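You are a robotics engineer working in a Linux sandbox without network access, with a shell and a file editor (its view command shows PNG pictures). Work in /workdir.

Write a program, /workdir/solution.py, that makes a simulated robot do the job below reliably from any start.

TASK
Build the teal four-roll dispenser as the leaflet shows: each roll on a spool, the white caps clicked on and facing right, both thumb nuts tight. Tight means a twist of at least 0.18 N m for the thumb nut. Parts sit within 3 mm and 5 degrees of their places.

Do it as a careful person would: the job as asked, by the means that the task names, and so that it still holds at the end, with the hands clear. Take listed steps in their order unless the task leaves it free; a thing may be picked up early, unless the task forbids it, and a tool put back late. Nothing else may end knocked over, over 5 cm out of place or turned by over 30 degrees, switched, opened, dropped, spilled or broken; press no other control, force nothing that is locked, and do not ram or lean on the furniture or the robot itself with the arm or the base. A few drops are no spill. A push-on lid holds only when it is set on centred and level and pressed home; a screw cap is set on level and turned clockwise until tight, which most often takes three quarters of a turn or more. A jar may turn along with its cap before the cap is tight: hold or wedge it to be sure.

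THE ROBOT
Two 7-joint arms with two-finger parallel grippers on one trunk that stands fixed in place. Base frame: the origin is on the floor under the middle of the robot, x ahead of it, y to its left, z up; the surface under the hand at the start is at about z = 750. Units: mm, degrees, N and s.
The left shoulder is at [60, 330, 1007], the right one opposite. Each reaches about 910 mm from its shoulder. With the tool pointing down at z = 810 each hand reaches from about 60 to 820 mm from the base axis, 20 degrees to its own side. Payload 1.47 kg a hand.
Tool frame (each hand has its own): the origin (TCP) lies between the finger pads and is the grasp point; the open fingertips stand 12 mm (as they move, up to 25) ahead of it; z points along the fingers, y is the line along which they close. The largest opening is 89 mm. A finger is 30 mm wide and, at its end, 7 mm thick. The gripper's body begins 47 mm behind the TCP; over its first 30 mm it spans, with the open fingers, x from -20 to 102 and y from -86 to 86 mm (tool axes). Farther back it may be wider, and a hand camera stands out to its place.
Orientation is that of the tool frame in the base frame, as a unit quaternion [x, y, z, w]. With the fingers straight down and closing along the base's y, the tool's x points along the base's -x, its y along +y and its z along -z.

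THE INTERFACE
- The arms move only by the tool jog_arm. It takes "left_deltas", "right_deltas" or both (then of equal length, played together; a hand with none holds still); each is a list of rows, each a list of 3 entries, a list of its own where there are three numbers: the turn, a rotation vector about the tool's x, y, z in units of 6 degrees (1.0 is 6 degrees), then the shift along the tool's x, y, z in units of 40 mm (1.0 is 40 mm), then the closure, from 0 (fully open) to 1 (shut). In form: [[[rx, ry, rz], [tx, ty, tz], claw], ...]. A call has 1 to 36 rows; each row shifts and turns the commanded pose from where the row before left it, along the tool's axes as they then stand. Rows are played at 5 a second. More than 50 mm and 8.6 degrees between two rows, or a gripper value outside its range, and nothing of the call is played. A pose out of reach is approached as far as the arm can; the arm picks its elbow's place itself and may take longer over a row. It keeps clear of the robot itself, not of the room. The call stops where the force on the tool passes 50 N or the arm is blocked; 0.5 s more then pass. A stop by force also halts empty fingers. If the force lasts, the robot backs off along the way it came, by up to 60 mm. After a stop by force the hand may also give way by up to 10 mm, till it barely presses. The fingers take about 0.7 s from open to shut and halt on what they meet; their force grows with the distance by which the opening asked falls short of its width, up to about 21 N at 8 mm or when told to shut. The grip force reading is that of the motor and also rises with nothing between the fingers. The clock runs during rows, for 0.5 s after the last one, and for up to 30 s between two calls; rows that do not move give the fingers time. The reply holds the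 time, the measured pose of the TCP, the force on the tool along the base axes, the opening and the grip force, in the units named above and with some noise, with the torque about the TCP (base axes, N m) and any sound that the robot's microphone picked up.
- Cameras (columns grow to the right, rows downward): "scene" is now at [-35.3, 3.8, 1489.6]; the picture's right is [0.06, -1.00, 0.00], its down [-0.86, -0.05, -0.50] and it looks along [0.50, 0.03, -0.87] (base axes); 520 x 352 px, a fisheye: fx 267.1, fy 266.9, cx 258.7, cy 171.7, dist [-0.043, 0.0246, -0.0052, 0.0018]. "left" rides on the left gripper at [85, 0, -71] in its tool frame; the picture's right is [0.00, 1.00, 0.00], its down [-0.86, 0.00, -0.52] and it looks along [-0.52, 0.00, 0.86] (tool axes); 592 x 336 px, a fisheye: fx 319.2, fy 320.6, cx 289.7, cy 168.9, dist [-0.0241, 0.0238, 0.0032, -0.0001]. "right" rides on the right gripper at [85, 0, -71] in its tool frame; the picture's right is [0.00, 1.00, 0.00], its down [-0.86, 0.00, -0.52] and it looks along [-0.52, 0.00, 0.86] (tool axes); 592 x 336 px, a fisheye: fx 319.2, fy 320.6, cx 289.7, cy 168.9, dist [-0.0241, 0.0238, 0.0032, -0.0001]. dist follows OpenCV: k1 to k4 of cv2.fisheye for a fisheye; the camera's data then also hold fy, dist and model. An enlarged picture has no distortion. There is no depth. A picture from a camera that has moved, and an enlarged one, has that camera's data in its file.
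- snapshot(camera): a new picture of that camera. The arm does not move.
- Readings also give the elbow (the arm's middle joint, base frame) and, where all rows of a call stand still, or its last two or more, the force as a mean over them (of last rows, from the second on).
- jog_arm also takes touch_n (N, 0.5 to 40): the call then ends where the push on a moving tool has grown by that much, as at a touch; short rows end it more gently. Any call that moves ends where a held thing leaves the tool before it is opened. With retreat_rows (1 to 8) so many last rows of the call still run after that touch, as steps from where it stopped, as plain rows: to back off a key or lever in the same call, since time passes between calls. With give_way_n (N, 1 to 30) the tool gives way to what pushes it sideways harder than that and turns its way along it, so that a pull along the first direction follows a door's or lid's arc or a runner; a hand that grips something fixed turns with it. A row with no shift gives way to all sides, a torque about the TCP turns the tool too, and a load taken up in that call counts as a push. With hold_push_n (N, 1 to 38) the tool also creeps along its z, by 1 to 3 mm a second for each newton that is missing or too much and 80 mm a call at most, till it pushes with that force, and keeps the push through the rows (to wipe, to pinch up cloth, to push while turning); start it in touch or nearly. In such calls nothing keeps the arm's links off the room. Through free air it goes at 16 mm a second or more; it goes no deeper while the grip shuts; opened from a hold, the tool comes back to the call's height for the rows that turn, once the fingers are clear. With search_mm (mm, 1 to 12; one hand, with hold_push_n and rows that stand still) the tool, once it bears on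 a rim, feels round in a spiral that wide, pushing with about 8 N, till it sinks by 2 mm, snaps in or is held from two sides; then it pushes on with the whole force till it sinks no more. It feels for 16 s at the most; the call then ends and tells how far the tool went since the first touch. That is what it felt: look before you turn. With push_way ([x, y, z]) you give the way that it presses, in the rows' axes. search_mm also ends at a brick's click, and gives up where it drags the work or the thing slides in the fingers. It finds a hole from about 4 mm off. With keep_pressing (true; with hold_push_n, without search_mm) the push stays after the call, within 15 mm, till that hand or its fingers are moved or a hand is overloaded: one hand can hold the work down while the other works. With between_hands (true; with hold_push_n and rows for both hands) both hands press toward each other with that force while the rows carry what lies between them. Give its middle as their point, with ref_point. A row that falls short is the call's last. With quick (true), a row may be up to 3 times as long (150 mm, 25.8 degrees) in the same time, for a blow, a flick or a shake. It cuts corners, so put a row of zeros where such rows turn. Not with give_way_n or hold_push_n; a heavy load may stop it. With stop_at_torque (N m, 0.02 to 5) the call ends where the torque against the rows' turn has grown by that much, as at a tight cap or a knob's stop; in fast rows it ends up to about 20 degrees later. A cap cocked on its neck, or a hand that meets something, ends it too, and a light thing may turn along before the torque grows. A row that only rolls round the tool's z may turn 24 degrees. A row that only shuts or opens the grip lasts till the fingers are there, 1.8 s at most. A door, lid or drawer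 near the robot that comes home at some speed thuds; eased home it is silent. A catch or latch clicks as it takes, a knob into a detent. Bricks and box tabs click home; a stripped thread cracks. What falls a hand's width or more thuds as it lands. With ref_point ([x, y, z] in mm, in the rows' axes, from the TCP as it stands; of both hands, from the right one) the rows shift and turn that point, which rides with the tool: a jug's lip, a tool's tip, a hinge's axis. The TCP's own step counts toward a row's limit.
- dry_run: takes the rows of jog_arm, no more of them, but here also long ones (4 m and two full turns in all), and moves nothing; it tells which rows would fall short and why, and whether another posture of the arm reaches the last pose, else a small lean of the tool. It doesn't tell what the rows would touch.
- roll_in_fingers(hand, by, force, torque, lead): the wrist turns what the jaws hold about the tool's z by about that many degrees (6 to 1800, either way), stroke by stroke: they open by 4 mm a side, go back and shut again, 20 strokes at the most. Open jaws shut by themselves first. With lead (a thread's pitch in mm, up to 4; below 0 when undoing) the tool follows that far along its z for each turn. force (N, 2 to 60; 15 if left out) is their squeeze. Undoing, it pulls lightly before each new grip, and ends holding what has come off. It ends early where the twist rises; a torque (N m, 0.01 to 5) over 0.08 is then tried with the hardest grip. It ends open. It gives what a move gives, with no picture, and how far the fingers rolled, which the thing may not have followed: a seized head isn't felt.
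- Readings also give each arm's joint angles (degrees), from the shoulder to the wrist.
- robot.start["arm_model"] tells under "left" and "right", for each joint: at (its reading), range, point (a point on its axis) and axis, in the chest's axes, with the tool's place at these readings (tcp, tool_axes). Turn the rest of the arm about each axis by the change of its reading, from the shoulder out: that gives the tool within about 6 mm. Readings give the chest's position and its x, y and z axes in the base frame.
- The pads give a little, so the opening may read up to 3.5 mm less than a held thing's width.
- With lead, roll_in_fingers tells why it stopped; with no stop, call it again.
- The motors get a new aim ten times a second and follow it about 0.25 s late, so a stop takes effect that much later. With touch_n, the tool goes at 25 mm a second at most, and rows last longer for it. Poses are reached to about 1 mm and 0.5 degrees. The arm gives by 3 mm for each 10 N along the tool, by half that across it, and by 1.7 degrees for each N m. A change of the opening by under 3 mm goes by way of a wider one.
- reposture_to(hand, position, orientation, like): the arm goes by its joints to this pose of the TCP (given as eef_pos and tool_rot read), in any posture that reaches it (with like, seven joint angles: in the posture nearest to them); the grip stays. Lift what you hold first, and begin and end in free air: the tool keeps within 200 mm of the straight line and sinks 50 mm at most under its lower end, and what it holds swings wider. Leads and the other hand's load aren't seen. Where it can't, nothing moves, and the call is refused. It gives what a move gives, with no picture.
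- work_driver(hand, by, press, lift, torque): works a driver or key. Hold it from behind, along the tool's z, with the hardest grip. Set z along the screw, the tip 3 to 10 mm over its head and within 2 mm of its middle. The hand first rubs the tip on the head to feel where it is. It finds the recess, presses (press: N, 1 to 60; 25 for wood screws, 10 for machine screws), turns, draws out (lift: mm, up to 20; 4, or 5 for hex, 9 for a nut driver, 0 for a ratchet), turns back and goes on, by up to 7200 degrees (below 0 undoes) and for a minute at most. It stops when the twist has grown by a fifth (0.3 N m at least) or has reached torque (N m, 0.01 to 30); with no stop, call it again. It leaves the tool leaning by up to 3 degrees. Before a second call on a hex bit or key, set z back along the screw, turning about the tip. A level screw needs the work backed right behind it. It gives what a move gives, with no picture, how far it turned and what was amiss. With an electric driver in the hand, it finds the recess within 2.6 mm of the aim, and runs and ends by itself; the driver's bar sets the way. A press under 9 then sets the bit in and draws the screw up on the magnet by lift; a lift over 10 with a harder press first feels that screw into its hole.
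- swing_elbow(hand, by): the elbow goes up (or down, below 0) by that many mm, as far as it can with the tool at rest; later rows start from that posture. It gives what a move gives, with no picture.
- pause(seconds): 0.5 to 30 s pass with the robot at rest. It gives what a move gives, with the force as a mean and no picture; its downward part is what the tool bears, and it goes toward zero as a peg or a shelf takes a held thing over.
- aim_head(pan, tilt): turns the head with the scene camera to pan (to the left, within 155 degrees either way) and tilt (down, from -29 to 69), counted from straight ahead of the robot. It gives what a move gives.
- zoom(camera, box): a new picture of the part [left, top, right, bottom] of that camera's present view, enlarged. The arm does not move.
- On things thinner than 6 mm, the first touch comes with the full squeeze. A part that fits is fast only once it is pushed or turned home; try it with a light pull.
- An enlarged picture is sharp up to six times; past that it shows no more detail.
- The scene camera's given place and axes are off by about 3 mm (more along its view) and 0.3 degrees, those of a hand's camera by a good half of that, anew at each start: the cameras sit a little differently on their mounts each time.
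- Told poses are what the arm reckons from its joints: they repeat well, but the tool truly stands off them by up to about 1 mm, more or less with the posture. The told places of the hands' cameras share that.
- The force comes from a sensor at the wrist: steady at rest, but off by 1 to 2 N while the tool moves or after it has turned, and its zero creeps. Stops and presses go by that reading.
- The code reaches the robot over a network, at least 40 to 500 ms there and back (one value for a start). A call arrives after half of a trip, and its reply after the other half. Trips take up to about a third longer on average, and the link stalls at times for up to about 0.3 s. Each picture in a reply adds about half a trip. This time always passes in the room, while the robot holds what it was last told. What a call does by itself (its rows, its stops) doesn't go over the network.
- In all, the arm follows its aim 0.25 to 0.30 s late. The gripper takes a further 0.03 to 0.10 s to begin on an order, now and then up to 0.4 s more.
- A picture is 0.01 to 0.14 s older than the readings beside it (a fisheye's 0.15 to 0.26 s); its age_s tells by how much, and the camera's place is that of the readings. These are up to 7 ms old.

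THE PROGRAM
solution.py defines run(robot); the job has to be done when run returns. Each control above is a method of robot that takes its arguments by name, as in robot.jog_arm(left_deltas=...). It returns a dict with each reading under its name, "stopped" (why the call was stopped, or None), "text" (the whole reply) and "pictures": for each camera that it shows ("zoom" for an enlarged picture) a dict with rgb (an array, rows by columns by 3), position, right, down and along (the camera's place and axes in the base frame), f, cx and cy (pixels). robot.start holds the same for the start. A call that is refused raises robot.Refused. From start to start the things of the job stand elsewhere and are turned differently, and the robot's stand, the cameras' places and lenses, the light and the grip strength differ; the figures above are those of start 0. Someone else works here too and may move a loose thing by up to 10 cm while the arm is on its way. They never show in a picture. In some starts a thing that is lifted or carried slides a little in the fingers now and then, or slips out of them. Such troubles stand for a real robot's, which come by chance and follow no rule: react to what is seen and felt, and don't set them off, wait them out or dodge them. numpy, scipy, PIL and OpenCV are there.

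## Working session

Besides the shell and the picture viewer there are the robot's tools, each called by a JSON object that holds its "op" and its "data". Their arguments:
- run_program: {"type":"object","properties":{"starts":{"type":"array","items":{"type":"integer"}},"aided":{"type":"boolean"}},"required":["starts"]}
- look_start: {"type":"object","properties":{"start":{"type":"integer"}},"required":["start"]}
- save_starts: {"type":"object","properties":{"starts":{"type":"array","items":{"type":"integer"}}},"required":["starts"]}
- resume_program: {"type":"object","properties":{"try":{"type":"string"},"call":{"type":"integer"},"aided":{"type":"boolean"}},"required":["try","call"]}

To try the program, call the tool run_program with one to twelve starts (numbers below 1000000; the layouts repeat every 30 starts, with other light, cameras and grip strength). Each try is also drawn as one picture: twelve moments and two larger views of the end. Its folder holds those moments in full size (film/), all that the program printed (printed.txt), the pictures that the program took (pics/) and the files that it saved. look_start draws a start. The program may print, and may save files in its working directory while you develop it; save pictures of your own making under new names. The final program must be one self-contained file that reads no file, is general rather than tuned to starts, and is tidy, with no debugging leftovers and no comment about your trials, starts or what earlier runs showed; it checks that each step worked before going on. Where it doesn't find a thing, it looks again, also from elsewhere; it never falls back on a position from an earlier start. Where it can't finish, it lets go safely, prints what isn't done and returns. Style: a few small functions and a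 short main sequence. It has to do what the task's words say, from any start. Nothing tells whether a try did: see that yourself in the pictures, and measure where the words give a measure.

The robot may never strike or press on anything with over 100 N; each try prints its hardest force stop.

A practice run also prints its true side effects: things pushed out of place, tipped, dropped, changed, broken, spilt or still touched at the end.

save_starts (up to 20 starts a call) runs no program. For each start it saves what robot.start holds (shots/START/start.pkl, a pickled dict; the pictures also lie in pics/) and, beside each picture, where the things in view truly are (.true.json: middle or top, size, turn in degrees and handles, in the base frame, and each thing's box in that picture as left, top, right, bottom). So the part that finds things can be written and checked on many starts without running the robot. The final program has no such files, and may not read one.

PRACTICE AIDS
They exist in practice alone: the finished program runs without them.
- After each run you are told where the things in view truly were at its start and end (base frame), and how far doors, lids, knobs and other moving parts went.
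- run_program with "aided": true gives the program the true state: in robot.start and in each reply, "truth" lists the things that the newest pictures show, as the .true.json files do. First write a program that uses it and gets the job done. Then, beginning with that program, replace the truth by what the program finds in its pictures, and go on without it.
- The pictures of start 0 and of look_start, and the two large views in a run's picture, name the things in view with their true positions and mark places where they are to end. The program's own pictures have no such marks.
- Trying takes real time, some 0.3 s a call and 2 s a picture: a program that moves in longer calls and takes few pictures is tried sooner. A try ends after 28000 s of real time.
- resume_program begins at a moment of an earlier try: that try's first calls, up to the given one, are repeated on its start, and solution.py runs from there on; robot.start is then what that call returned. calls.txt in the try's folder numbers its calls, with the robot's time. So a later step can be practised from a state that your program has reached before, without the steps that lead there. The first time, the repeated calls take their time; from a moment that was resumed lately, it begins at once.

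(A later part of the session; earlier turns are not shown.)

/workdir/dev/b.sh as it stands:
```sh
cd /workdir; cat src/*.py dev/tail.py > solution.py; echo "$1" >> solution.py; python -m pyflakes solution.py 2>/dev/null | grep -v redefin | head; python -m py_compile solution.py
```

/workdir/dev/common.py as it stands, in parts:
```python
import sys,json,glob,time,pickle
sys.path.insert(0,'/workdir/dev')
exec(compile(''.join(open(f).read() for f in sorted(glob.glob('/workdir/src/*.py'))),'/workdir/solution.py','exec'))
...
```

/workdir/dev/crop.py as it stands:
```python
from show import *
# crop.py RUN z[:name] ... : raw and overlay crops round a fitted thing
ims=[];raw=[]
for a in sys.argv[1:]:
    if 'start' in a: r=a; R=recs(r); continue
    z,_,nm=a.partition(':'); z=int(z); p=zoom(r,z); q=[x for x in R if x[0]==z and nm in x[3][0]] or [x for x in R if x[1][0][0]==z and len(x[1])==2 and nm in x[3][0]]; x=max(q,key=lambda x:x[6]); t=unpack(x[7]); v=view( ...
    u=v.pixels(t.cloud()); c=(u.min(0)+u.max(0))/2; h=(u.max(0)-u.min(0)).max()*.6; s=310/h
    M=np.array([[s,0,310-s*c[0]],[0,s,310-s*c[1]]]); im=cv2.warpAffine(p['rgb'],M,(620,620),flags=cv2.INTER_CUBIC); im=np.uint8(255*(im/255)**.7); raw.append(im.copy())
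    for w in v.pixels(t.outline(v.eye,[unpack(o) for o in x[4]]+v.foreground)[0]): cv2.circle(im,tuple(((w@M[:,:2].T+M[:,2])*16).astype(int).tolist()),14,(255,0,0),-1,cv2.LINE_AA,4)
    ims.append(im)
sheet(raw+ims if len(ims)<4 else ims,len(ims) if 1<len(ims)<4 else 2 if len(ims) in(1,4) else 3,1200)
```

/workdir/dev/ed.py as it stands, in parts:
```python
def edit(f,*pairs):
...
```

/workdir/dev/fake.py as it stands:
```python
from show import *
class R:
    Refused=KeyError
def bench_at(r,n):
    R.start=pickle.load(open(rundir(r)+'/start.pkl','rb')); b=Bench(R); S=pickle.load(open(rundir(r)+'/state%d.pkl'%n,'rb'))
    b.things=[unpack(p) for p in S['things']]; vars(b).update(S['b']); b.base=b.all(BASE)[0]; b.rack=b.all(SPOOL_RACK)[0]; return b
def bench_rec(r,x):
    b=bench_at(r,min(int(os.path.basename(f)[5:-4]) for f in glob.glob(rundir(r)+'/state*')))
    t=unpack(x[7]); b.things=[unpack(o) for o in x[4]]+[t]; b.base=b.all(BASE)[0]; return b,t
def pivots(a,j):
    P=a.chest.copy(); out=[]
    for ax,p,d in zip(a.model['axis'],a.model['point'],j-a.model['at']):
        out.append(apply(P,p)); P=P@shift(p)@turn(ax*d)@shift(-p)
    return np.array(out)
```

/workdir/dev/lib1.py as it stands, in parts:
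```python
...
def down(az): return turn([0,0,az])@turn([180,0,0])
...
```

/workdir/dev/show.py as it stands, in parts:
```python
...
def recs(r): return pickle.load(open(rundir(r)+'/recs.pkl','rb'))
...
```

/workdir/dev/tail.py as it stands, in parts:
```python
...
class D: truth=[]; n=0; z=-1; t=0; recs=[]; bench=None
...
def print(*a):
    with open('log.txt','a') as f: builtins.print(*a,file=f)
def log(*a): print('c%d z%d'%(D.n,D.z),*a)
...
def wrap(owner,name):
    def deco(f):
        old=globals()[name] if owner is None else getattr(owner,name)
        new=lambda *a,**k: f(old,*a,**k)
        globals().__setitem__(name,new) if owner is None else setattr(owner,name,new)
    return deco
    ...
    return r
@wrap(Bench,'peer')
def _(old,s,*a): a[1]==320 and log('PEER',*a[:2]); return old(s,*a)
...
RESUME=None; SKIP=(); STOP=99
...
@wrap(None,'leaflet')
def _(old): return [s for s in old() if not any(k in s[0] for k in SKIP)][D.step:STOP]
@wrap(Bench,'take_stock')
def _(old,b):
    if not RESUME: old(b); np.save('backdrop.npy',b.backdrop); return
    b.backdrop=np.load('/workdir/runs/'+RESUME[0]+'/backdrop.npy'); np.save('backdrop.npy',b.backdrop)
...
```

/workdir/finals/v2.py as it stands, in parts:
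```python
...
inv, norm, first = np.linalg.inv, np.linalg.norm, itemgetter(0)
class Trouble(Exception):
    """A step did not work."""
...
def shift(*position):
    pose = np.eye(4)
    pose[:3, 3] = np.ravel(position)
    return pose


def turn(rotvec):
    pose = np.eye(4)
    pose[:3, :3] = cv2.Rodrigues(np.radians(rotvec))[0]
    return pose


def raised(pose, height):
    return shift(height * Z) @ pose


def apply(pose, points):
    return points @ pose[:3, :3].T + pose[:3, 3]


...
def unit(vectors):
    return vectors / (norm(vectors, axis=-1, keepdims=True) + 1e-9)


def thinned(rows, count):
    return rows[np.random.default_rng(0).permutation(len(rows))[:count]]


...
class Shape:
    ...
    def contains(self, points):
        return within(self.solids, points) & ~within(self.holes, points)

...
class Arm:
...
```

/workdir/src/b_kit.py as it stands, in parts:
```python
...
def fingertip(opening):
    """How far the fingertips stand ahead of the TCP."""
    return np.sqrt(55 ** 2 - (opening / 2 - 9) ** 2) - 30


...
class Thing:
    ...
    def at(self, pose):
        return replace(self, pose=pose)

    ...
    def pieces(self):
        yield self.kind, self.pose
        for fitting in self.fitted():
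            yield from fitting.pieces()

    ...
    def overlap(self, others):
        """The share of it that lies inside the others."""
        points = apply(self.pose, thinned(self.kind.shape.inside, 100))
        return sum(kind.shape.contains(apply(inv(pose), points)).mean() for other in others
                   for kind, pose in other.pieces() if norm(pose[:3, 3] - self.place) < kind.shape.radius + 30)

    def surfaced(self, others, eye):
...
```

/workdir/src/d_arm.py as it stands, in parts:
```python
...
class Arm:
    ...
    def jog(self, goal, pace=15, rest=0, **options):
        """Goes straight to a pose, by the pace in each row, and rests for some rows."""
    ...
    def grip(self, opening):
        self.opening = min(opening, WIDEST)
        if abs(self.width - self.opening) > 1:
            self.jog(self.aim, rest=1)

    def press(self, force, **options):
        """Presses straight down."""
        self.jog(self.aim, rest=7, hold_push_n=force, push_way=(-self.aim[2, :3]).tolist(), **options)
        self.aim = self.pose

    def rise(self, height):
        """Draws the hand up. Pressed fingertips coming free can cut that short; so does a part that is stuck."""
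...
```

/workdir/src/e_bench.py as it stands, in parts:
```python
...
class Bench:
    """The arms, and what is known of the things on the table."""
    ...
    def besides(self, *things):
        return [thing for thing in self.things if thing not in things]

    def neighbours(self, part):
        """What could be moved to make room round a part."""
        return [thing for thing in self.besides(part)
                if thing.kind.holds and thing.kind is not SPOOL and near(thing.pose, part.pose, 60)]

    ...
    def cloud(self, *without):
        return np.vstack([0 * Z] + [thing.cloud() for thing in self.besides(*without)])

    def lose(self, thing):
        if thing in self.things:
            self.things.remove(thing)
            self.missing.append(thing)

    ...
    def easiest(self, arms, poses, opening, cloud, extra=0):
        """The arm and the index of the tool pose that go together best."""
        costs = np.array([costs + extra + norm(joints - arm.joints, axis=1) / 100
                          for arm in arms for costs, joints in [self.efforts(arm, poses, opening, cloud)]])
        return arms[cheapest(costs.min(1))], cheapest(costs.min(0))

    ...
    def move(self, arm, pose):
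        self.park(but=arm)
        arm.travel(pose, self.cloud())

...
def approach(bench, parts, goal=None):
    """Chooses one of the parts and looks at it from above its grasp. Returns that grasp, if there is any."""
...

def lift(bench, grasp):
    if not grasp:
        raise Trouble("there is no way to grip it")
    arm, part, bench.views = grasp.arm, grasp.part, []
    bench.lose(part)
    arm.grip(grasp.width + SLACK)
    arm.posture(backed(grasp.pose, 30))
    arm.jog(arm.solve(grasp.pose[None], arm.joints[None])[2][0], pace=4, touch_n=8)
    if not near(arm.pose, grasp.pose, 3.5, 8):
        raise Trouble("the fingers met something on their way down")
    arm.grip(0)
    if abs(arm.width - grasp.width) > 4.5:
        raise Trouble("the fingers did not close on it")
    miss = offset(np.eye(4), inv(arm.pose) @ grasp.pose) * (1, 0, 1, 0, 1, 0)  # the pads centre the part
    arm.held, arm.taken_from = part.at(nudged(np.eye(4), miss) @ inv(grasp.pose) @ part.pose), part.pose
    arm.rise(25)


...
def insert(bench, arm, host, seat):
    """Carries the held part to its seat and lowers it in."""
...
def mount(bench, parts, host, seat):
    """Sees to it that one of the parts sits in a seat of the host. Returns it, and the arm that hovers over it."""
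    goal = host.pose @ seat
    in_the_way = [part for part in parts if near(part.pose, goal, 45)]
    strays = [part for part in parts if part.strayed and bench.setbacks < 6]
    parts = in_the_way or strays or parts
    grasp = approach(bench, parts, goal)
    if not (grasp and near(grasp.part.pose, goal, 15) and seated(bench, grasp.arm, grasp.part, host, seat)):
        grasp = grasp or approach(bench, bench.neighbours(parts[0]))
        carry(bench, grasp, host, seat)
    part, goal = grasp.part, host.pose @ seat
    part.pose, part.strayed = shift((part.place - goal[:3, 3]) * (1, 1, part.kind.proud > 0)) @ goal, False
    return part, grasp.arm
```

View /workdir/pics/m.png

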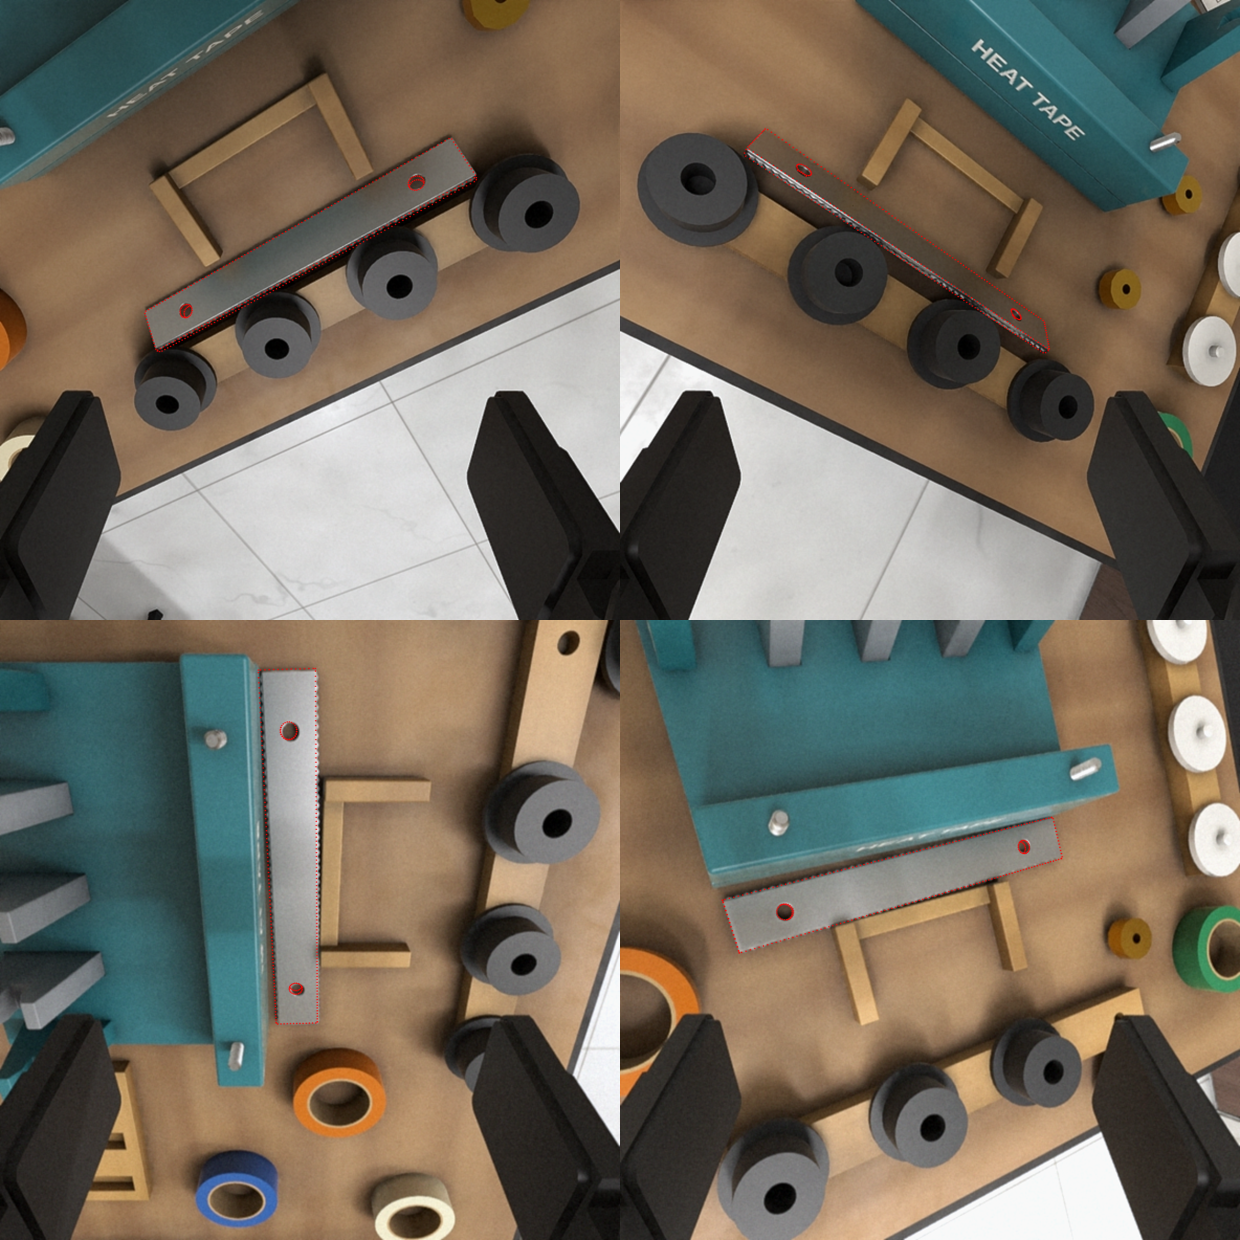

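```bash
cd /workdir && grep -n "STEP making the orange" -A26 runs/046_start1005/log.txt | cut -c1-200 | head -40; echo; echo natural slips:; for f in runs/04[0-6]*/log.txt runs/03*/log.txt; do awk -v f=$f '/STEP/{s=$0} /DROP/{d=NR} /slipped out|held thing left/{ if (NR-d>3 && NR-l>3) {print f, substr(s,index(s,"STEP")+5,26), "|", substr($0,1,70)}; l=NR}' $f; done | cut -c6-150 | head -70; ls -d runs/03* runs/04* | wc -l
```

```text
90:c213 z32 STEP making the orange reel t=416 cpu=78
91-c217 z33   plan 15.8 left spool [643.2 174.1 793.5] z [-0.  0. -1.] cam [-0. -1. -0.] w 36.4 
92-c223 z34   see spool 0.69 [647.7 174.9 770.2] t0.5 moved [ 4.7  0.5 -6.1] ERR [-1.3 -0.1 -0.1] t0
93-c223 z34   plan 15.8 left spool [647.7 174.8 787.4] z [ 0.  0. -1.] cam [ 0. -1. -0.] w 36.4 
94-c225 z34    jog_ touch_n=8 [647.3 175.5 788.3] F [-0.1  0.   0.2] w 48.0
95-c227 z34    jog_ touch_n=6 [647.5 174.7 813.7] F [-0.1 -0.2 -0.1] w 35.2
96-c228 z34 DROP spool [643.9 155.9 802.9]
97-c229 z34    jog_ [639.9 136.8 828.2] F [ 0.2  0.  -0.2] w 41.3 heard: thud, thud
98-making the orange reel: it slipped out of the fingers
99-c236 z35 PEER [639.4 133.9 750. ] 320
100-c242 z36 PEER [534.2 -79.2 749.1] 320
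101-c254 z39 SEEK spool 0.18 [448 -82 784] t96 ERR [  12.6 -215.4   13.3] t0 MISSING spool
102-c254 z39 PEER [533.4  90.8 749.1] 320
103-c259 z40 PEER [364.2 -80.  749.1] 320
104-c263 z41 PEER [363.4  90.  749.1] 320
105-c267 z42 PEER [704.1 -78.4 749.1] 320
106-c280 z45 SEEK spool 0.22 [593 141 828] t119 ERR [22.9 13.  59.4] t0 MISSING spool
107-c280 z45 PEER [703.4  91.6 749. ] 320
108-c285 z46   plan 16.4 left orange roll [672.3  65.4 774.1] z [ 0. -0. -1.] cam [ 0.3  0.9 -0. ] w 58 
109-c290 z47   see orange roll 0.93 [671.3  64.5 759.3] t0.5 moved [-1.  -0.8 -0.1] ERR [-1.7 -0.5  0.3] t0
110-c290 z47   plan 16.5 left orange roll [671.4  64.6 774. ] z [-0. -0. -1.] cam [ 0.2  1.  -0. ] w 58 
111-c292 z47    jog_ touch_n=8 [671.   65.2 774.4] F [-0.2  0.2  0.1] w 70.1
112-c294 z47    jog_ touch_n=6 [670.9  65.3 799.1] F [-0.1 -0.1 -0.5] w 57.3
113-c300 z48   see orange roll 0.84 [569.  133.5 810.5] t0.8 moved [0.5 0.5 0.2] ERR [-1.  -0.5  0.5] t0
114-c300 z48   see spool 0.78 [568.9 132.7 775.9] t0.9 moved [-0.6 -0.6 -0. ] ERR [-1.1 -0.3 -0.4] t0
115-c300 z48   target [569.1 132.6 790.9]
116-c302 z48    jog_ touch_n=4 [569.5 132.4 810.3] F [-0.3  0.   0.7] w 57.3 row 9: touch

natural slips:
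040_start26/log.txt thumb nut 2 t=1454 cpu=556 | c783 z106    repo [ 526.4 -126.8  884.3] F [ 0.  -0.1 -1.3] w 0.0 stop
040_start26/log.txt thumb nut 2 t=1454 cpu=556 | c837 z112    repo [ 461.2 -137.1  879. ] F [0.  0.2 0.1] w 0.0 stopped
040_start26/log.txt thumb nut 2 t=1454 cpu=556 | c885 z121    repo [ 435.6 -149.1  880.2] F [1.2 0.5 0.2] w 0.0 stopped
042_start10/log.txt making the cream reel t=99 | c478 z64    jog_ [573.6 133.  814.6] F [-0.5  0.5  2.5] w 14.4 row 2: 
042_start13/log.txt making the cream reel t=98 | c527 z72    jog_ [569.5 131.1 814.8] F [ 0.3  0.  -0.1] w 13.5 row 2: 
042_start13/log.txt making the blue reel t=112 | c624 z84    jog_ [497.9 131.9 816.1] F [-0.1  0.4  0.9] w 14.0 row 3: 
042_start15/log.txt making the orange reel t=6 | c391 z58    jog_ [641.3 131.7 815.4] F [ 0.3 -0.3  0.5] w 14.3 row 3: 
042_start15/log.txt making the cream reel t=11 | c585 z83    jog_ [569.1 132.1 815.1] F [0.  0.  0.2] w 13.9 row 3: the
043_start23/log.txt support 1 t=48 cpu=35 | c110 z16    jog_ touch_n=6 [686.5  61.2 801.5] F [ 0.1  0.  -0.2] w 0.
043_start23/log.txt support 3 t=469 cpu=140 | c244 z32    repo [ 491.3 -107.9  873.9] F [-1.1  0.5 -1.8] w 0.0 stopp
043_start23/log.txt making the orange reel t=1 | c627 z81    jog_ [642.2 135.5 815.8] F [ 0.2 -0.3  0.6] w 14.1 row 3: 
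043_start23/log.txt hanging the blue reel t=19 | c1116 z142    repo [533.   95.7 902.3] F [ 0.2 -0.5 -0.1] w 0.0 stoppe
043_start23/log.txt hanging the blue reel t=19 | c1142 z146    jog_ touch_n=6 [549.6 101.4 811. ] F [0.1 0.1 0.2] w 0.0
043_start24/log.txt thumb nut 1 t=621 cpu=175 | thumb nut 1: it slipped out of the fingers
043_start24/log.txt making the green reel t=98 | c692 z93    repo [523.9 104.4 846.5] F [-0.1  0.1  0. ] w 0.0 stopped:
043_start27/log.txt hanging the blue reel t=13 | c774 z101    repo [507.2 134.  906.7] F [ 0.3 -0.1  0. ] w 0.0 stopped
043_start3/log.txt making the blue reel t=139 | c756 z100    repo [664.   82.6 848.3] F [-0.6  0.2 -0.2] w 0.0 stopped
043_start9/log.txt making the cream reel t=93 | c2214 z321    repo [669.1 -32.9 853. ] F [-0.2  0.1  0. ] w 0.0 stoppe
046_start1003/log.txt tear plate t=227 cpu=58 | c142 z20    repo [539.9  79.2 853. ] F [-0.3  0.   0. ] w 0.0 stopped:
046_start1008/log.txt thumb nut 2 t=375 cpu=74 | c214 z31    repo [ 391.1 -201.4  805.9] F [0.  0.3 0.5] w 0.0 stopped:
046_start1008/log.txt making the blue reel t=123 | c682 z90    repo [750.6 -44.2 862.4] F [0.  0.  0.1] w 0.0 stopped: th
034_start17/log.txt build_reel orange reel t=2 | c362 z48    jog_ [640.8 133.3 814.3] F [0.6 0.1 0.1] w 14.0 row 3: the
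035_start11/log.txt build_reel orange reel t=2 | c386 z52    jog_ [640.5  82.9 814.4] F [-0.5  0.   1.7] w 13.6 row 2: 
035_start25/log.txt build_reel green reel t=88 | c645 z80    jog_ [428.2 131.1 815.5] F [ 0.4  0.3 -0.4] w 14.1 row 3: 
038_start11/log.txt making the cream reel t=10 | c823 z101    jog_ [569.7  81.9 814.8] F [ 0.3  0.1 -0.1] w 15.6 row 3:
038_start11/log.txt making the blue reel t=165 | c1073 z130    repo [ 565.6 -222.5 1439.3] F [-0.9 -0.7 -0.2] w 67.6 st
51
```

```bash
cd /workdir && python dev/crop.py 046_start1010 22:plate 27:plate
```

```text
(no output)
```

View /workdir/pics/m.png

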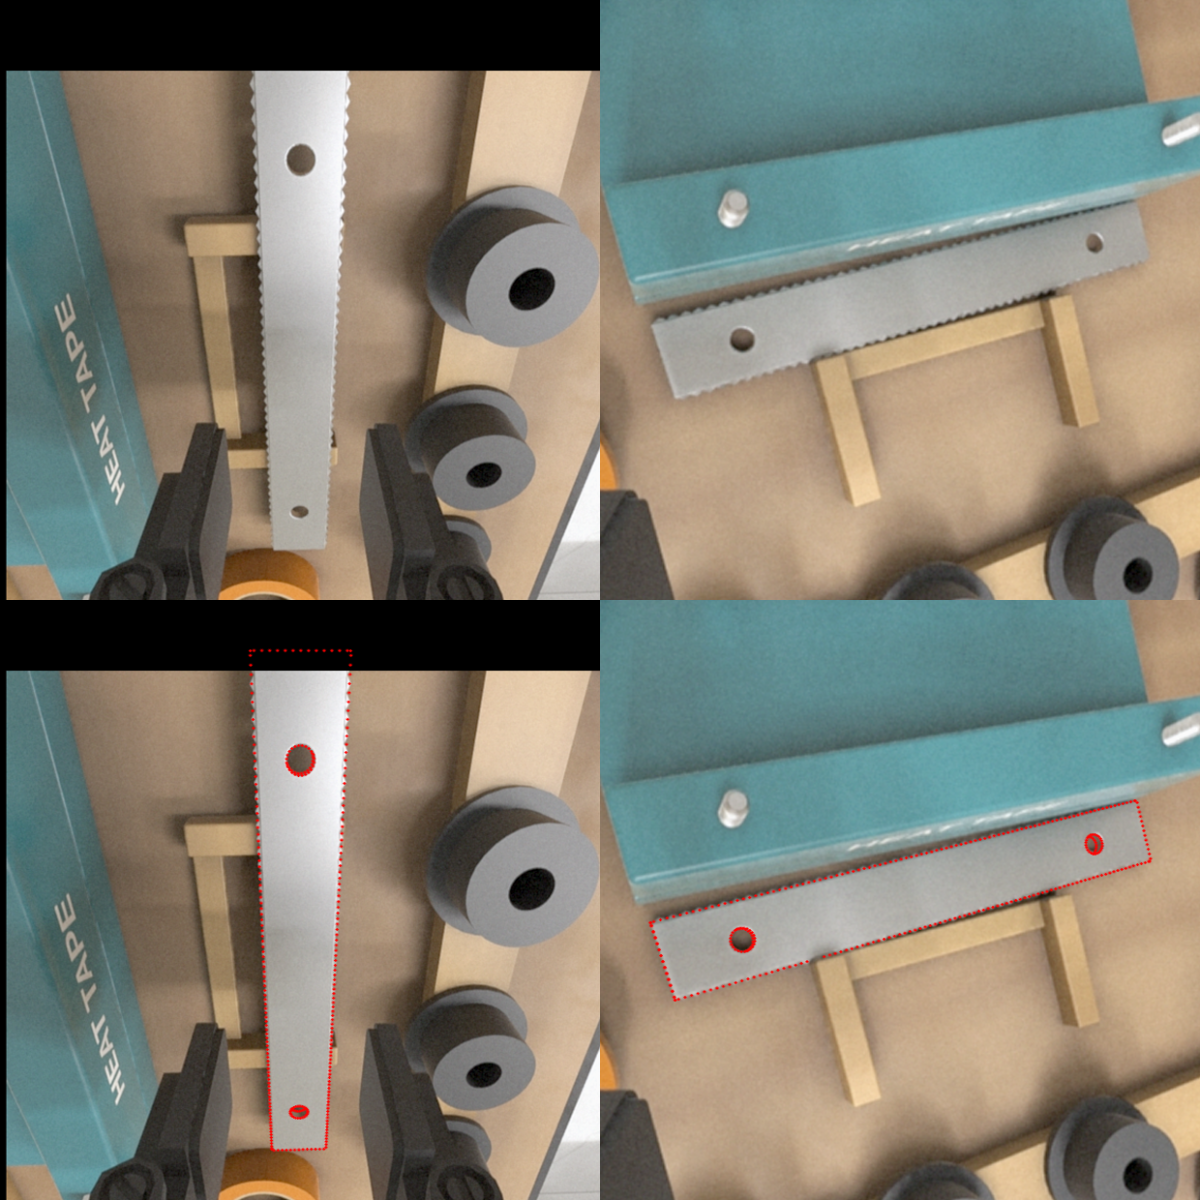

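```bash
cd /workdir && cat > /tmp/e.py <<'EOF'
import sys; sys.path.insert(0,'/workdir/dev')
from ed import edit
edit('src/b_kit.py',
'''        points = apply(self.pose, thinned(self.kind.shape.inside, 100))
        return sum(kind.shape.contains(apply(inv(pose), points)).mean() for other in others
                   for kind, pose in other.pieces() if norm(pose[:3, 3] - self.place) < kind.shape.radius + 30)
''','''        points, radius = apply(self.pose, thinned(self.kind.shape.inside, 100)), self.kind.shape.radius
        return sum(kind.shape.contains(apply(inv(pose), points)).mean() for other in others
                   for kind, pose in other.pieces() if norm(pose[:3, 3] - self.place) < kind.shape.radius + radius)
''')
edit('src/e_bench.py',
'''def lift(bench, grasp):
    if not grasp:
        raise Trouble("there is no way to grip it")
''','''def way_out(bench, part):
    """The slide that gives a part the most room and runs it into the least."""
    others, obstacles = bench.besides(part), KDTree(bench.cloud(part))
    lengthwise = unit(part.pose[:3, 0] * (1, 1, 0)) * (30 + part.kind.shape.radius / 2)

    def merit(way):
        clash = np.mean([part.at(shift(step) @ part.pose).overlap(others) for step in np.linspace(0, way, 8)])
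        return obstacles.query(part.cloud() + way)[0].clip(0, 30).mean() - 300 * clash

    return max((apply(turn(yaw * Z), lengthwise) for yaw in ROUND), key=merit)


def drag(bench, part):
    """Draws a part that the fingers can't get round into the open, with their tips on its top."""
    way, points = way_out(bench, part), part.cloud()
    top = points[(3 * points[:, 2] - norm(points - part.place, axis=1)).argmax()]
    poses = np.array([shift(top) @ turn(yaw * Z) @ turn((180 + lean) * X) @ shift(-fingertip(0) * Z)
                      for yaw in ROUND for lean in (0, 15, -15)])
    passed = np.vstack([bench.cloud(part) - step for step in np.linspace(0, way, 4)])
    arm, index = bench.easiest(bench.arms, poses, 0, passed)
    arm.grip(0)
    bench.move(arm, raised(poses[index], 20))
    bench.lose(part)
    arm.jog(raised(poses[index], -3), pace=2, touch_n=3)
    arm.press(6, way)
    arm.rise(50)


def lift(bench, grasp):
''',
'''        grasp = grasp or approach(bench, bench.neighbours(parts[0]))
''','''        grasp = grasp or approach(bench, bench.neighbours(parts[0]))
        if not grasp:
            if bench.setbacks > 1:
                drag(bench, parts[0])
            raise Trouble("there was no room to grip it")
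''')
edit('src/d_arm.py',
'''    def press(self, force, **options):
        """Presses straight down."""
        self.jog(self.aim, rest=7, hold_push_n=force, push_way=(-self.aim[2, :3]).tolist(), **options)
''','''    def press(self, force, slide=0 * Z, **options):
        """Presses straight down, on the spot or while it slides."""
        self.jog(shift(slide) @ self.aim, 3, 7, hold_push_n=force, push_way=(-self.aim[2, :3]).tolist(), **options)
''')
EOF
python /tmp/e.py && sed -n '186,192p' runs/046_start1010/calls.txt | cut -c1-150; sed -n '167,172p' runs/046_start1003/calls.txt | cut -c1-150
cat > /tmp/t.py <<'EOF'
import sys; sys.path.insert(0,'/workdir/dev')
from fake import *
for r,z in (('046_start1010',27),('046_start1003',25),('046_start1003',34)):
    x=[x for x in recs(r) if x[0]==z][0]; b,t=bench_rec(r,x); t0=time.time(); print(t.place, way_out(b,t), time.time()-t0)
EOF
sh dev/b.sh "RESUME=('046_start1010',143); STOP=5"; python /tmp/t.py
```

```text
186 345.4 s pause
187 345.4 s zoom
188 350.1 s reposture_to
189 351.3 s reposture_to
190 353.3 s reposture_to
191 353.4 s zoom
192 359.5 s reposture_to
167 327.3 s zoom
168 331.0 s reposture_to
169 332.4 s reposture_to
170 333.7 s reposture_to
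171 333.9 s zoom
172 336.8 s reposture_to
[533.79  17.95 751.48] [-77.9   -1.97   0.  ] 0.13164997100830078
[540.83  99.88 758.96] [ 75.24 -20.27   0.  ] 0.1369020938873291
[540.63  99.67 758.01] [77.93 -0.18  0.  ] 0.1391923427581787
```

```bash
cd /workdir && cat > /tmp/t.py <<'EOF'
import sys; sys.path.insert(0,'/workdir/dev')
from fake import *
for r,z in (('046_start1010',27),('046_start1010',30),('046_start1003',25),('046_start1003',34)):
    x=[x for x in recs(r) if x[0]==z][0]; b,part=bench_rec(r,x)
    others, obstacles = b.besides(part), KDTree(b.cloud(part))
    lengthwise = unit(part.pose[:3, 0] * (1, 1, 0)) * (30 + part.kind.shape.radius / 2)
    print(r,z)
    for yaw in (0,15,-15,30,-30,90,-90,180,165,195):
        way=apply(turn(yaw*Z),lengthwise)
        print(way.round(), '%.1f'%obstacles.query(part.cloud() + way)[0].clip(0, 30).mean(), (100*np.array([part.at(shift(step) @ part.pose).overlap(others) for step in np.linspace(0, way, 8)])).round())
EOF
python /tmp/t.py
```

```text
046_start1010 27
[78.  2.  0.] 9.3 [0. 0. 0. 1. 3. 5. 2. 5.]
[75. 22.  0.] 9.2 [ 0.  8.  8. 17. 17. 16. 15. 19.]
[ 76. -18.   0.] 9.6 [ 0.  2. 17. 23. 31. 33. 34. 39.]
[66. 41.  0.] 11.9 [ 0.  8.  9. 18. 20. 23. 13. 14.]
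[ 68. -37.   0.] 10.5 [ 0. 17. 33. 44. 57. 65. 70. 68.]
[-2. 78.  0.] 15.8 [ 0. 11. 13. 19.  8.  6.  4.  0.]
[  2. -78.   0.] 4.2 [  0.  37.  73. 100. 100. 100. 100. 100.]
[-78.  -2.   0.] 16.7 [0. 0. 0. 0. 0. 0. 0. 0.]
[-76.  18.   0.] 18.1 [ 0.  6.  7. 10. 13. 10.  8.  8.]
[-75. -22.   0.] 12.6 [ 0.  3. 17. 26. 32. 38. 41. 45.]
046_start1010 30
[78.  2.  0.] 9.6 [ 0.  1.  2.  4.  8.  9.  4. 11.]
[75. 22.  0.] 9.2 [ 0.  8. 12. 20. 11.  9. 12. 21.]
[ 76. -18.   0.] 9.8 [ 0.  2. 14. 20. 30. 33. 35. 37.]
[66. 41.  0.] 12.1 [ 0. 11. 15. 24. 22. 25. 20. 21.]
[ 68. -37.   0.] 10.9 [ 0. 14. 28. 44. 55. 59. 70. 62.]
[-2. 78.  0.] 15.5 [ 0. 13. 17. 20. 11.  9.  6.  0.]
[  2. -78.   0.] 4.4 [  0.  34.  72. 100. 100.  97.  96.  96.]
[-78.  -2.   0.] 16.7 [0. 0. 1. 0. 1. 0. 0. 0.]
[-76.  18.   0.] 18.0 [ 0.  4.  3.  8. 17. 16. 20. 14.]
[-75. -22.   0.] 12.6 [ 0.  2. 15. 23. 33. 37. 40. 45.]
046_start1003 25
[78. -0.  0.] 17.3 [1. 1. 0. 1. 0. 0. 0. 0.]
[75. 20.  0.] 8.9 [ 1.  2. 10. 12. 12.  9. 21. 35.]
[ 75. -20.   0.] 21.6 [1. 0. 0. 2. 1. 1. 2. 2.]
[68. 39.  0.] 6.5 [ 1.  6. 20. 26. 42. 57. 61. 59.]
[ 67. -39.   0.] 18.9 [1. 0. 2. 7. 7. 2. 3. 5.]
[ 0. 78.  0.] 25.1 [ 1. 14. 48. 77. 70. 11.  0.  0.]
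[ -0. -78.   0.] 14.5 [ 1.  3.  6.  6.  6. 16.  0.  0.]
[-78.   0.   0.] 16.1 [1. 0. 0. 0. 0. 0. 0. 0.]
[-75.  20.   0.] 7.0 [ 1.  1.  4. 11. 21. 23. 29. 31.]
[-75. -20.   0.] 21.8 [1. 0. 0. 1. 2. 4. 5. 5.]
046_start1003 34
[78. -0.  0.] 17.7 [0. 0. 0. 0. 0. 0. 0. 0.]
[75. 20.  0.] 8.9 [ 0.  4.  6. 12. 11.  7. 13. 31.]
[ 75. -20.   0.] 21.6 [0. 0. 0. 2. 1. 1. 5. 2.]
[68. 39.  0.] 6.5 [ 0.  7. 16. 24. 40. 56. 60. 57.]
[ 67. -39.   0.] 18.9 [0. 0. 0. 7. 7. 2. 3. 5.]
[ 0. 78.  0.] 25.3 [ 0. 13. 47. 74. 65.  8.  0.  0.]
[ -0. -78.   0.] 14.5 [ 0.  1.  2.  2.  2. 13.  0.  0.]
[-78.   0.   0.] 16.4 [0. 0. 0. 0. 0. 1. 0. 0.]
[-75.  20.   0.] 6.9 [ 0.  0.  2.  9. 19. 19. 28. 29.]
[-75. -20.   0.] 21.9 [0. 0. 0. 1. 2. 4. 5. 5.]
```

{"op": "resume_program", "data": {"try": "046_start1010", "call": 191, "aided": true}}

```text
start 1010: the program ran to its end; ended at 367 s after 9 calls; force stops 0; side effects: none; picture: runs/047_start1010/film.png
truly, at the start (base frame, mm): reel support middle [762.0, -122.0, 785.0], turned 180.0 degrees; reel support middle [720.0, -122.0, 785.0], turned 180.0 degrees; reel support middle [678.0, -122.0, 785.0], turned 180.0 degrees; tape spool middle [640.0, 133.0, 771.0], turned 180.0 degrees; orange tape roll middle [679.0, 47.0, 759.0], turned -175.0 degrees; tape spool middle [570.0, 133.0, 771.0], turned -180.0 degrees; green tape roll middle [334.0, 115.0, 759.0], turned 176.0 degrees; tape spool middle [500.0, 133.0, 771.0], turned -180.0 degrees; cream tape roll middle [795.0, 107.0, 759.0], turned 55.0 degrees; tape spool middle [428.0, 174.0, 765.0], turned 127.0 degrees; blue tape roll middle [771.0, -22.0, 759.0], turned -157.0 degrees; tear plate middle [537.0, 68.0, 764.0], turned 179.0 degrees; spool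 cap middle [323.0, 43.0, 765.0], turned -180.0 degrees; spool cap middle [323.0, -27.0, 765.0], turned 180.0 degrees; spool cap middle [323.0, -97.0, 765.0], turned 180.0 degrees; spool cap middle [323.0, -167.0, 765.0], turned -180.0 degrees
truly, at the end (base frame, mm): reel support middle [492.0, -109.0, 787.0], turned -179.0 degrees; reel support middle [578.0, -109.0, 787.0], turned -180.0 degrees; reel support middle [535.0, -109.0, 787.0], turned 179.0 degrees; tape spool middle [640.0, 133.0, 771.0], turned 180.0 degrees; orange tape roll middle [679.0, 47.0, 759.0], turned -175.0 degrees; tape spool middle [570.0, 133.0, 771.0], turned -180.0 degrees; green tape roll middle [334.0, 115.0, 759.0], turned 176.0 degrees; tape spool middle [500.0, 133.0, 771.0], turned -180.0 degrees; cream tape roll middle [795.0, 107.0, 759.0], turned 55.0 degrees; tape spool middle [428.0, 174.0, 765.0], turned 127.0 degrees; blue tape roll middle [771.0, -22.0, 759.0], turned -157.0 degrees; tear plate middle [535.0, 19.0, 752.0], turned -178.0 degrees; spool cap middle [323.0, 43.0, 765.0], turned -180.0 degrees; spool cap middle [323.0, -27.0, 765.0], turned 180.0 degrees; spool cap middle [323.0, -97.0, 765.0], turned 180.0 degrees; spool cap middle [323.0, -167.0, 765.0], turned -180.0 degrees
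```

```bash
cd /workdir && cut -c1-220 runs/047_start1010/log.txt | tail -20
```

```text
c0 z-1 STEP tear plate t=0 cpu=1
Traceback (most recent call last):
  File "solution.py", line 1364, in install
    bench.survey()
    ~~~~~~~~~~~~^^
  File "solution.py", line 1047, in survey
    view.discount(self.backdrop)
    ~~~~~~~~~~~~~^^^^^^^^^^^^^^^
  File "solution.py", line 474, in discount
    change = norm(cv2.blur(self.light - backdrop / np.median(backdrop / self.light), (3, 3)), axis=2)
                                                             ~~~~~~~~~^~~~~~~~~~~~
TypeError: unsupported operand type(s) for /: 'NoneType' and 'float'

c9 z0 END t=367 cpu=1
```

```bash
cd /workdir && cat > /tmp/e.py <<'EOF'
import sys; sys.path.insert(0,'/workdir/dev')
from ed import edit
edit('dev/tail.py',
"def _(old): return [s for s in old() if not any(k in s[0] for k in SKIP)][D.step:STOP]",
"""def _(old):
    S=[s for s in old() if not any(k in s[0] for k in SKIP)]
    if not RESUME: return S[:STOP]
    D.step-=1; return S[:1]+S[D.step+1:STOP]""",
"@wrap(Bench,'peer')","""@wrap(None,'way_out')
def _(old,b,p): r=old(b,p); log('DRAG',p.kind.name,p.place,r); return r
@wrap(Bench,'peer')""")
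edit('src/e_bench.py',"- 300 * clash","- 1000 * clash")
EOF
python /tmp/e.py; sh dev/b.sh "RESUME=('046_start1010',143); STOP=5; TRIES=7"
```

```text
(no output)
```

{"op": "resume_program", "data": {"try": "046_start1010", "call": 191, "aided": true}}

```text
start 1010: the program ran to its end; ended at 551 s after 110 calls; force stops 0; side effects: none; picture: runs/048_start1010/film.png
truly, at the start (base frame, mm): reel support middle [762.0, -122.0, 785.0], turned 180.0 degrees; reel support middle [720.0, -122.0, 785.0], turned 180.0 degrees; reel support middle [678.0, -122.0, 785.0], turned 180.0 degrees; tape spool middle [640.0, 133.0, 771.0], turned 180.0 degrees; orange tape roll middle [679.0, 47.0, 759.0], turned -175.0 degrees; tape spool middle [570.0, 133.0, 771.0], turned -180.0 degrees; green tape roll middle [334.0, 115.0, 759.0], turned 176.0 degrees; tape spool middle [500.0, 133.0, 771.0], turned -180.0 degrees; cream tape roll middle [795.0, 107.0, 759.0], turned 55.0 degrees; tape spool middle [428.0, 174.0, 765.0], turned 127.0 degrees; blue tape roll middle [771.0, -22.0, 759.0], turned -157.0 degrees; tear plate middle [537.0, 68.0, 764.0], turned 179.0 degrees; spool cap middle [323.0, 43.0, 765.0], turned -180.0 degrees; spool cap middle [323.0, -27.0, 765.0], turned 180.0 degrees; spool cap middle [323.0, -97.0, 765.0], turned 180.0 degrees; spool cap middle [323.0, -167.0, 765.0], turned -180.0 degrees
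truly, at the end (base frame, mm): reel support middle [492.0, -109.0, 787.0], turned -179.0 degrees; reel support middle [578.0, -109.0, 787.0], turned -180.0 degrees; reel support middle [535.0, -109.0, 787.0], turned 179.0 degrees; tape spool middle [640.0, 133.0, 771.0], turned 180.0 degrees; orange tape roll middle [679.0, 47.0, 759.0], turned -175.0 degrees; tape spool middle [570.0, 133.0, 771.0], turned -180.0 degrees; green tape roll middle [334.0, 115.0, 759.0], turned 176.0 degrees; tape spool middle [500.0, 133.0, 771.0], turned -180.0 degrees; cream tape roll middle [795.0, 107.0, 759.0], turned 55.0 degrees; tape spool middle [428.0, 174.0, 765.0], turned 127.0 degrees; blue tape roll middle [771.0, -22.0, 759.0], turned -157.0 degrees; tear plate middle [535.0, 19.0, 752.0], turned -178.0 degrees; spool cap middle [323.0, 43.0, 765.0], turned -180.0 degrees; spool cap middle [323.0, -27.0, 765.0], turned 180.0 degrees; spool cap middle [323.0, -97.0, 765.0], turned 180.0 degrees; spool cap middle [323.0, -167.0, 765.0], turned -180.0 degrees
```

```bash
cd /workdir && cut -c1-200 runs/048_start1010/log.txt | grep -v "plan inf" | tail -50
```

```text
c0 z-1 STEP finding the kit t=0 cpu=2
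c1 z-1 STEP tear plate t=354 cpu=2
c2 z0   weak tear plate -0.00 [537.8  66.1 763.8]
c11 z2 SEEK tear plate 0.82 [534  18 753] t9 ERR [-1.3 -1.1  0.6] t180
c19 z4   see tear plate 0.81 [533.9  17.7 752.3] t2.8 moved [ 0.1 -0.2 -0.3] ERR [-1.1 -1.3  0.3] t180
tear plate: there was no room to grip it
c33 z7   see tear plate 0.80 [535.3  17.3 751.5] t0.9 moved [ 1.4 -0.4 -0.8] ERR [ 0.3 -1.7 -0.5] t180
tear plate: there was no room to grip it
c48 z10   see tear plate 0.80 [534.   17.7 753.4] t3.6 moved [-1.3  0.4  1.9] ERR [-1.  -1.3  1.4] t180
c48 z10 DRAG tear plate [534.   17.7 753.4] [-77.9  -2.3   0. ]
tear plate: the hand has no room
c63 z13   see tear plate 0.83 [534.4  17.4 750.1] t1.1 moved [ 0.5 -0.3 -3.2] ERR [-0.6 -1.6 -1.9] t180
c63 z13 DRAG tear plate [534.4  17.4 750.1] [-77.9  -2.1   0. ]
tear plate: the hand has no room
c78 z16   see tear plate 0.84 [533.8  17.3 751.2] t0.9 moved [-0.6 -0.1  1. ] ERR [-1.2 -1.7 -0.8] t180
c78 z16 DRAG tear plate [533.8  17.3 751.2] [-77.9  -2.1   0. ]
tear plate: the hand has no room
c91 z19   see tear plate 0.83 [533.7  19.  750.7] t0.6 moved [-0.1  1.7 -0.4] ERR [-1.3  0.  -1.3] t180
c91 z19 DRAG tear plate [533.7  19.  750.7] [-77.9  -2.1   0. ]
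tear plate: the hand has no room
c105 z22   see tear plate 0.80 [535.3  17.2 751.3] t0.7 moved [ 1.5 -1.8  0.6] ERR [ 0.3 -1.8 -0.7] t180
c105 z22 DRAG tear plate [535.3  17.2 751.3] [-77.9  -2.3   0. ]
tear plate: the hand has no room
c105 z22 STEP clearing the hands t=540 cpu=89
Not done: tear plate
c110 z22 END t=551 cpu=89
```

```bash
cd /workdir && cat > /tmp/e.py <<'EOF'
import sys; sys.path.insert(0,'/workdir/dev')
from ed import edit
edit('src/e_bench.py',
('    top = points[(3 * points','    passed ='),
'''    front = part.place + unit(way) * max(part.kind.shape.radius - 22, 0)
    top = points[(3 * points[:, 2] - norm(points - front, axis=1)).argmax()]
    poses = np.array([shift(top) @ turn(yaw * Z) @ turn((180 + lean) * X) @ shift(aside, 0, -fingertip(0))
                      for yaw in ROUND for lean in (0, 25, -25) for aside in (0, 8, -8)])
''')
EOF
python /tmp/e.py; sh dev/b.sh "RESUME=('046_start1010',143); STOP=5; TRIES=7"
cat > /tmp/t.py <<'EOF'
import sys; sys.path.insert(0,'/workdir/dev')
from fake import *
class Done(Exception): pass
def mv(b,arm,pose): print(arm.side,pose[:3,3],'z',pose[:3,2],'x',pose[:3,0]); raise Done
Bench.move=mv; Arm.grip=lambda *a:0
for r,z in (('046_start1010',27),('046_start1010',30),('046_start1003',25),('046_start1003',34)):
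    x=[x for x in recs(r) if x[0]==z][0]; b,part=bench_rec(r,x); t0=time.time(); print(way_out(b,part))
    try: drag(b,part)
    except Exception as e: print(repr(e),time.time()-t0)
EOF
python /tmp/t.py
```

```text
[-77.9   -1.97   0.  ]
left [450.49  26.43 795.75] z [ 0.42 -0.   -0.91] x [-0. -1.  0.]
Done() 1.1433897018432617
[-77.9   -2.07   0.  ]
left [452.9   26.68 797.08] z [ 0.42 -0.   -0.91] x [-0. -1.  0.]
Done() 1.1725819110870361
[-77.93   0.11   0.  ]
left [470.87 100.23 812.85] z [-0. -0. -1.] x [ 0.26 -0.97  0.  ]
Done() 1.2212986946105957
[77.93 -0.18  0.  ]
left [610.65  98.96 812.25] z [-0.  0. -1.] x [-0.26 -0.97  0.  ]
Done() 0.975600004196167
```

{"op": "resume_program", "data": {"try": "046_start1010", "call": 191, "aided": true}}

```text
start 1010: the program ran to its end; ended at 746 s after 173 calls; force stops 0; side effects: none; picture: runs/049_start1010/film.png
truly, at the start (base frame, mm): reel support middle [762.0, -122.0, 785.0], turned 180.0 degrees; reel support middle [720.0, -122.0, 785.0], turned 180.0 degrees; reel support middle [678.0, -122.0, 785.0], turned 180.0 degrees; tape spool middle [640.0, 133.0, 771.0], turned 180.0 degrees; orange tape roll middle [679.0, 47.0, 759.0], turned -175.0 degrees; tape spool middle [570.0, 133.0, 771.0], turned -180.0 degrees; green tape roll middle [334.0, 115.0, 759.0], turned 176.0 degrees; tape spool middle [500.0, 133.0, 771.0], turned -180.0 degrees; cream tape roll middle [795.0, 107.0, 759.0], turned 55.0 degrees; tape spool middle [428.0, 174.0, 765.0], turned 127.0 degrees; blue tape roll middle [771.0, -22.0, 759.0], turned -157.0 degrees; tear plate middle [537.0, 68.0, 764.0], turned 179.0 degrees; spool cap middle [323.0, 43.0, 765.0], turned -180.0 degrees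; spool cap middle [323.0, -27.0, 765.0], turned 180.0 degrees; spool cap middle [323.0, -97.0, 765.0], turned 180.0 degrees; spool cap middle [323.0, -167.0, 765.0], turned -180.0 degrees
truly, at the end (base frame, mm): reel support middle [492.0, -109.0, 787.0], turned -179.0 degrees; reel support middle [578.0, -109.0, 787.0], turned -180.0 degrees; reel support middle [535.0, -109.0, 787.0], turned 180.0 degrees; tape spool middle [640.0, 133.0, 771.0], turned 180.0 degrees; orange tape roll middle [679.0, 47.0, 759.0], turned -175.0 degrees; tape spool middle [570.0, 133.0, 771.0], turned -180.0 degrees; green tape roll middle [334.0, 115.0, 759.0], turned 176.0 degrees; tape spool middle [500.0, 133.0, 771.0], turned -180.0 degrees; cream tape roll middle [795.0, 107.0, 759.0], turned 55.0 degrees; tape spool middle [428.0, 174.0, 765.0], turned 127.0 degrees; blue tape roll middle [771.0, -22.0, 759.0], turned -157.0 degrees; tear plate middle [534.0, 15.0, 752.0], turned -180.0 degrees; spool cap middle [323.0, 43.0, 765.0], turned -180.0 degrees; spool cap middle [323.0, -27.0, 765.0], turned 180.0 degrees; spool cap middle [323.0, -97.0, 765.0], turned 180.0 degrees; spool cap middle [323.0, -167.0, 765.0], turned -180.0 degrees
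```

```bash
cd /workdir && cut -c1-200 runs/049_start1010/log.txt | grep -v "plan inf" | tail -n +8 | head -60; sh dev/b.sh "RESUME=('046_start1003',125); STOP=5; TRIES=8"
```

```text
tear plate: there was no room to grip it
c45 z10   see tear plate 0.79 [533.9  17.6 752.9] t2.5 moved [0.3 0.2 1.2] ERR [-1.1 -1.4  0.9] t180
c45 z10 DRAG tear plate [533.9  17.6 752.9] [-77.9  -2.3   0. ]
c51 z10    jog_ touch_n=3 [452.7  23.1 777.9] F [ 0.2 -0.3  0.3] w 0.0 row 12: touch
c52 z10    jog_ hold_push_n=6 [376.8  20.7 777.9] F [1.6 0.6 5. ] w 0.0
tear plate: there was no room to grip it
c69 z13 SEEK tear plate 0.83 [461  15 751] t1 ERR [ 1.7 -0.9 -0.8] t180
c69 z13   plan 58.5 left tear plate [415.6  14.5 772.9] z [ 0. -0. -1.] cam [-1. -0. -0.] w 24 
c76 z14   see tear plate 0.81 [459.6  15.4 750.8] t5.8 moved [-1.1  0.3 -0.3] ERR [ 0.6 -0.6 -1.2] t180
c76 z14 DRAG tear plate [459.6  15.4 750.8] [77.9  0.9  0. ]
c82 z14    jog_ touch_n=3 [540.9  25.5 778. ] F [-0.2 -0.2  0.3] w 0.0 row 12: touch
c83 z14    jog_ hold_push_n=6 [618.9  24.4 777.7] F [-2.9  0.   6.6] w 0.0
tear plate: there was no room to grip it
c100 z17 SEEK tear plate 0.79 [535  15 754] t12 ERR [-0.7 -0.7  2.1] t180
c106 z19   see tear plate 0.82 [535.3  14.5 752.1] t2.9 moved [ 0.1 -0.8 -2. ] ERR [-0.7 -1.5  0.1] t180
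c106 z19 DRAG tear plate [535.3  14.5 752.1] [77.9  1.   0. ]
tear plate: the hand has no room
c119 z22   see tear plate 0.79 [535.   14.9 752. ] t5.3 moved [-0.4  0.4 -0.1] ERR [-1.  -1.1  0. ] t180
c119 z22 DRAG tear plate [535.   14.9 752. ] [-77.9  -0.9   0. ]
c125 z22    jog_ touch_n=3 [454.4  26.4 778. ] F [-0.1  0.   0.2] w 0.0 row 12: touch
c126 z22    jog_ hold_push_n=6 [377.6  26.  777.9] F [1.9 1.2 5.6] w 0.0
tear plate: there was no room to grip it
c145 z25 SEEK tear plate 0.83 [460  14 750] t3 ERR [-0.4 -1.9 -1.9] t180
c157 z27   see tear plate 0.80 [459.3  14.3 750. ] t1.2 moved [-0.3  0.2 -0.1] ERR [-0.7 -1.7 -2. ] t180
c157 z27 DRAG tear plate [459.3  14.3 750. ] [77.9  0.9  0. ]
c166 z27    jog_ touch_n=3 [540.6  23.8 778. ] F [-0.1  0.3  0.2] w 0.0 row 11: touch
c167 z27    jog_ hold_push_n=6 [618.4  22.9 778. ] F [-2.4 -0.1  5.7] w 0.0
tear plate: there was no room to grip it
c168 z27 STEP clearing the hands t=740 cpu=190
Not done: tear plate
c173 z27 END t=746 cpu=190
```

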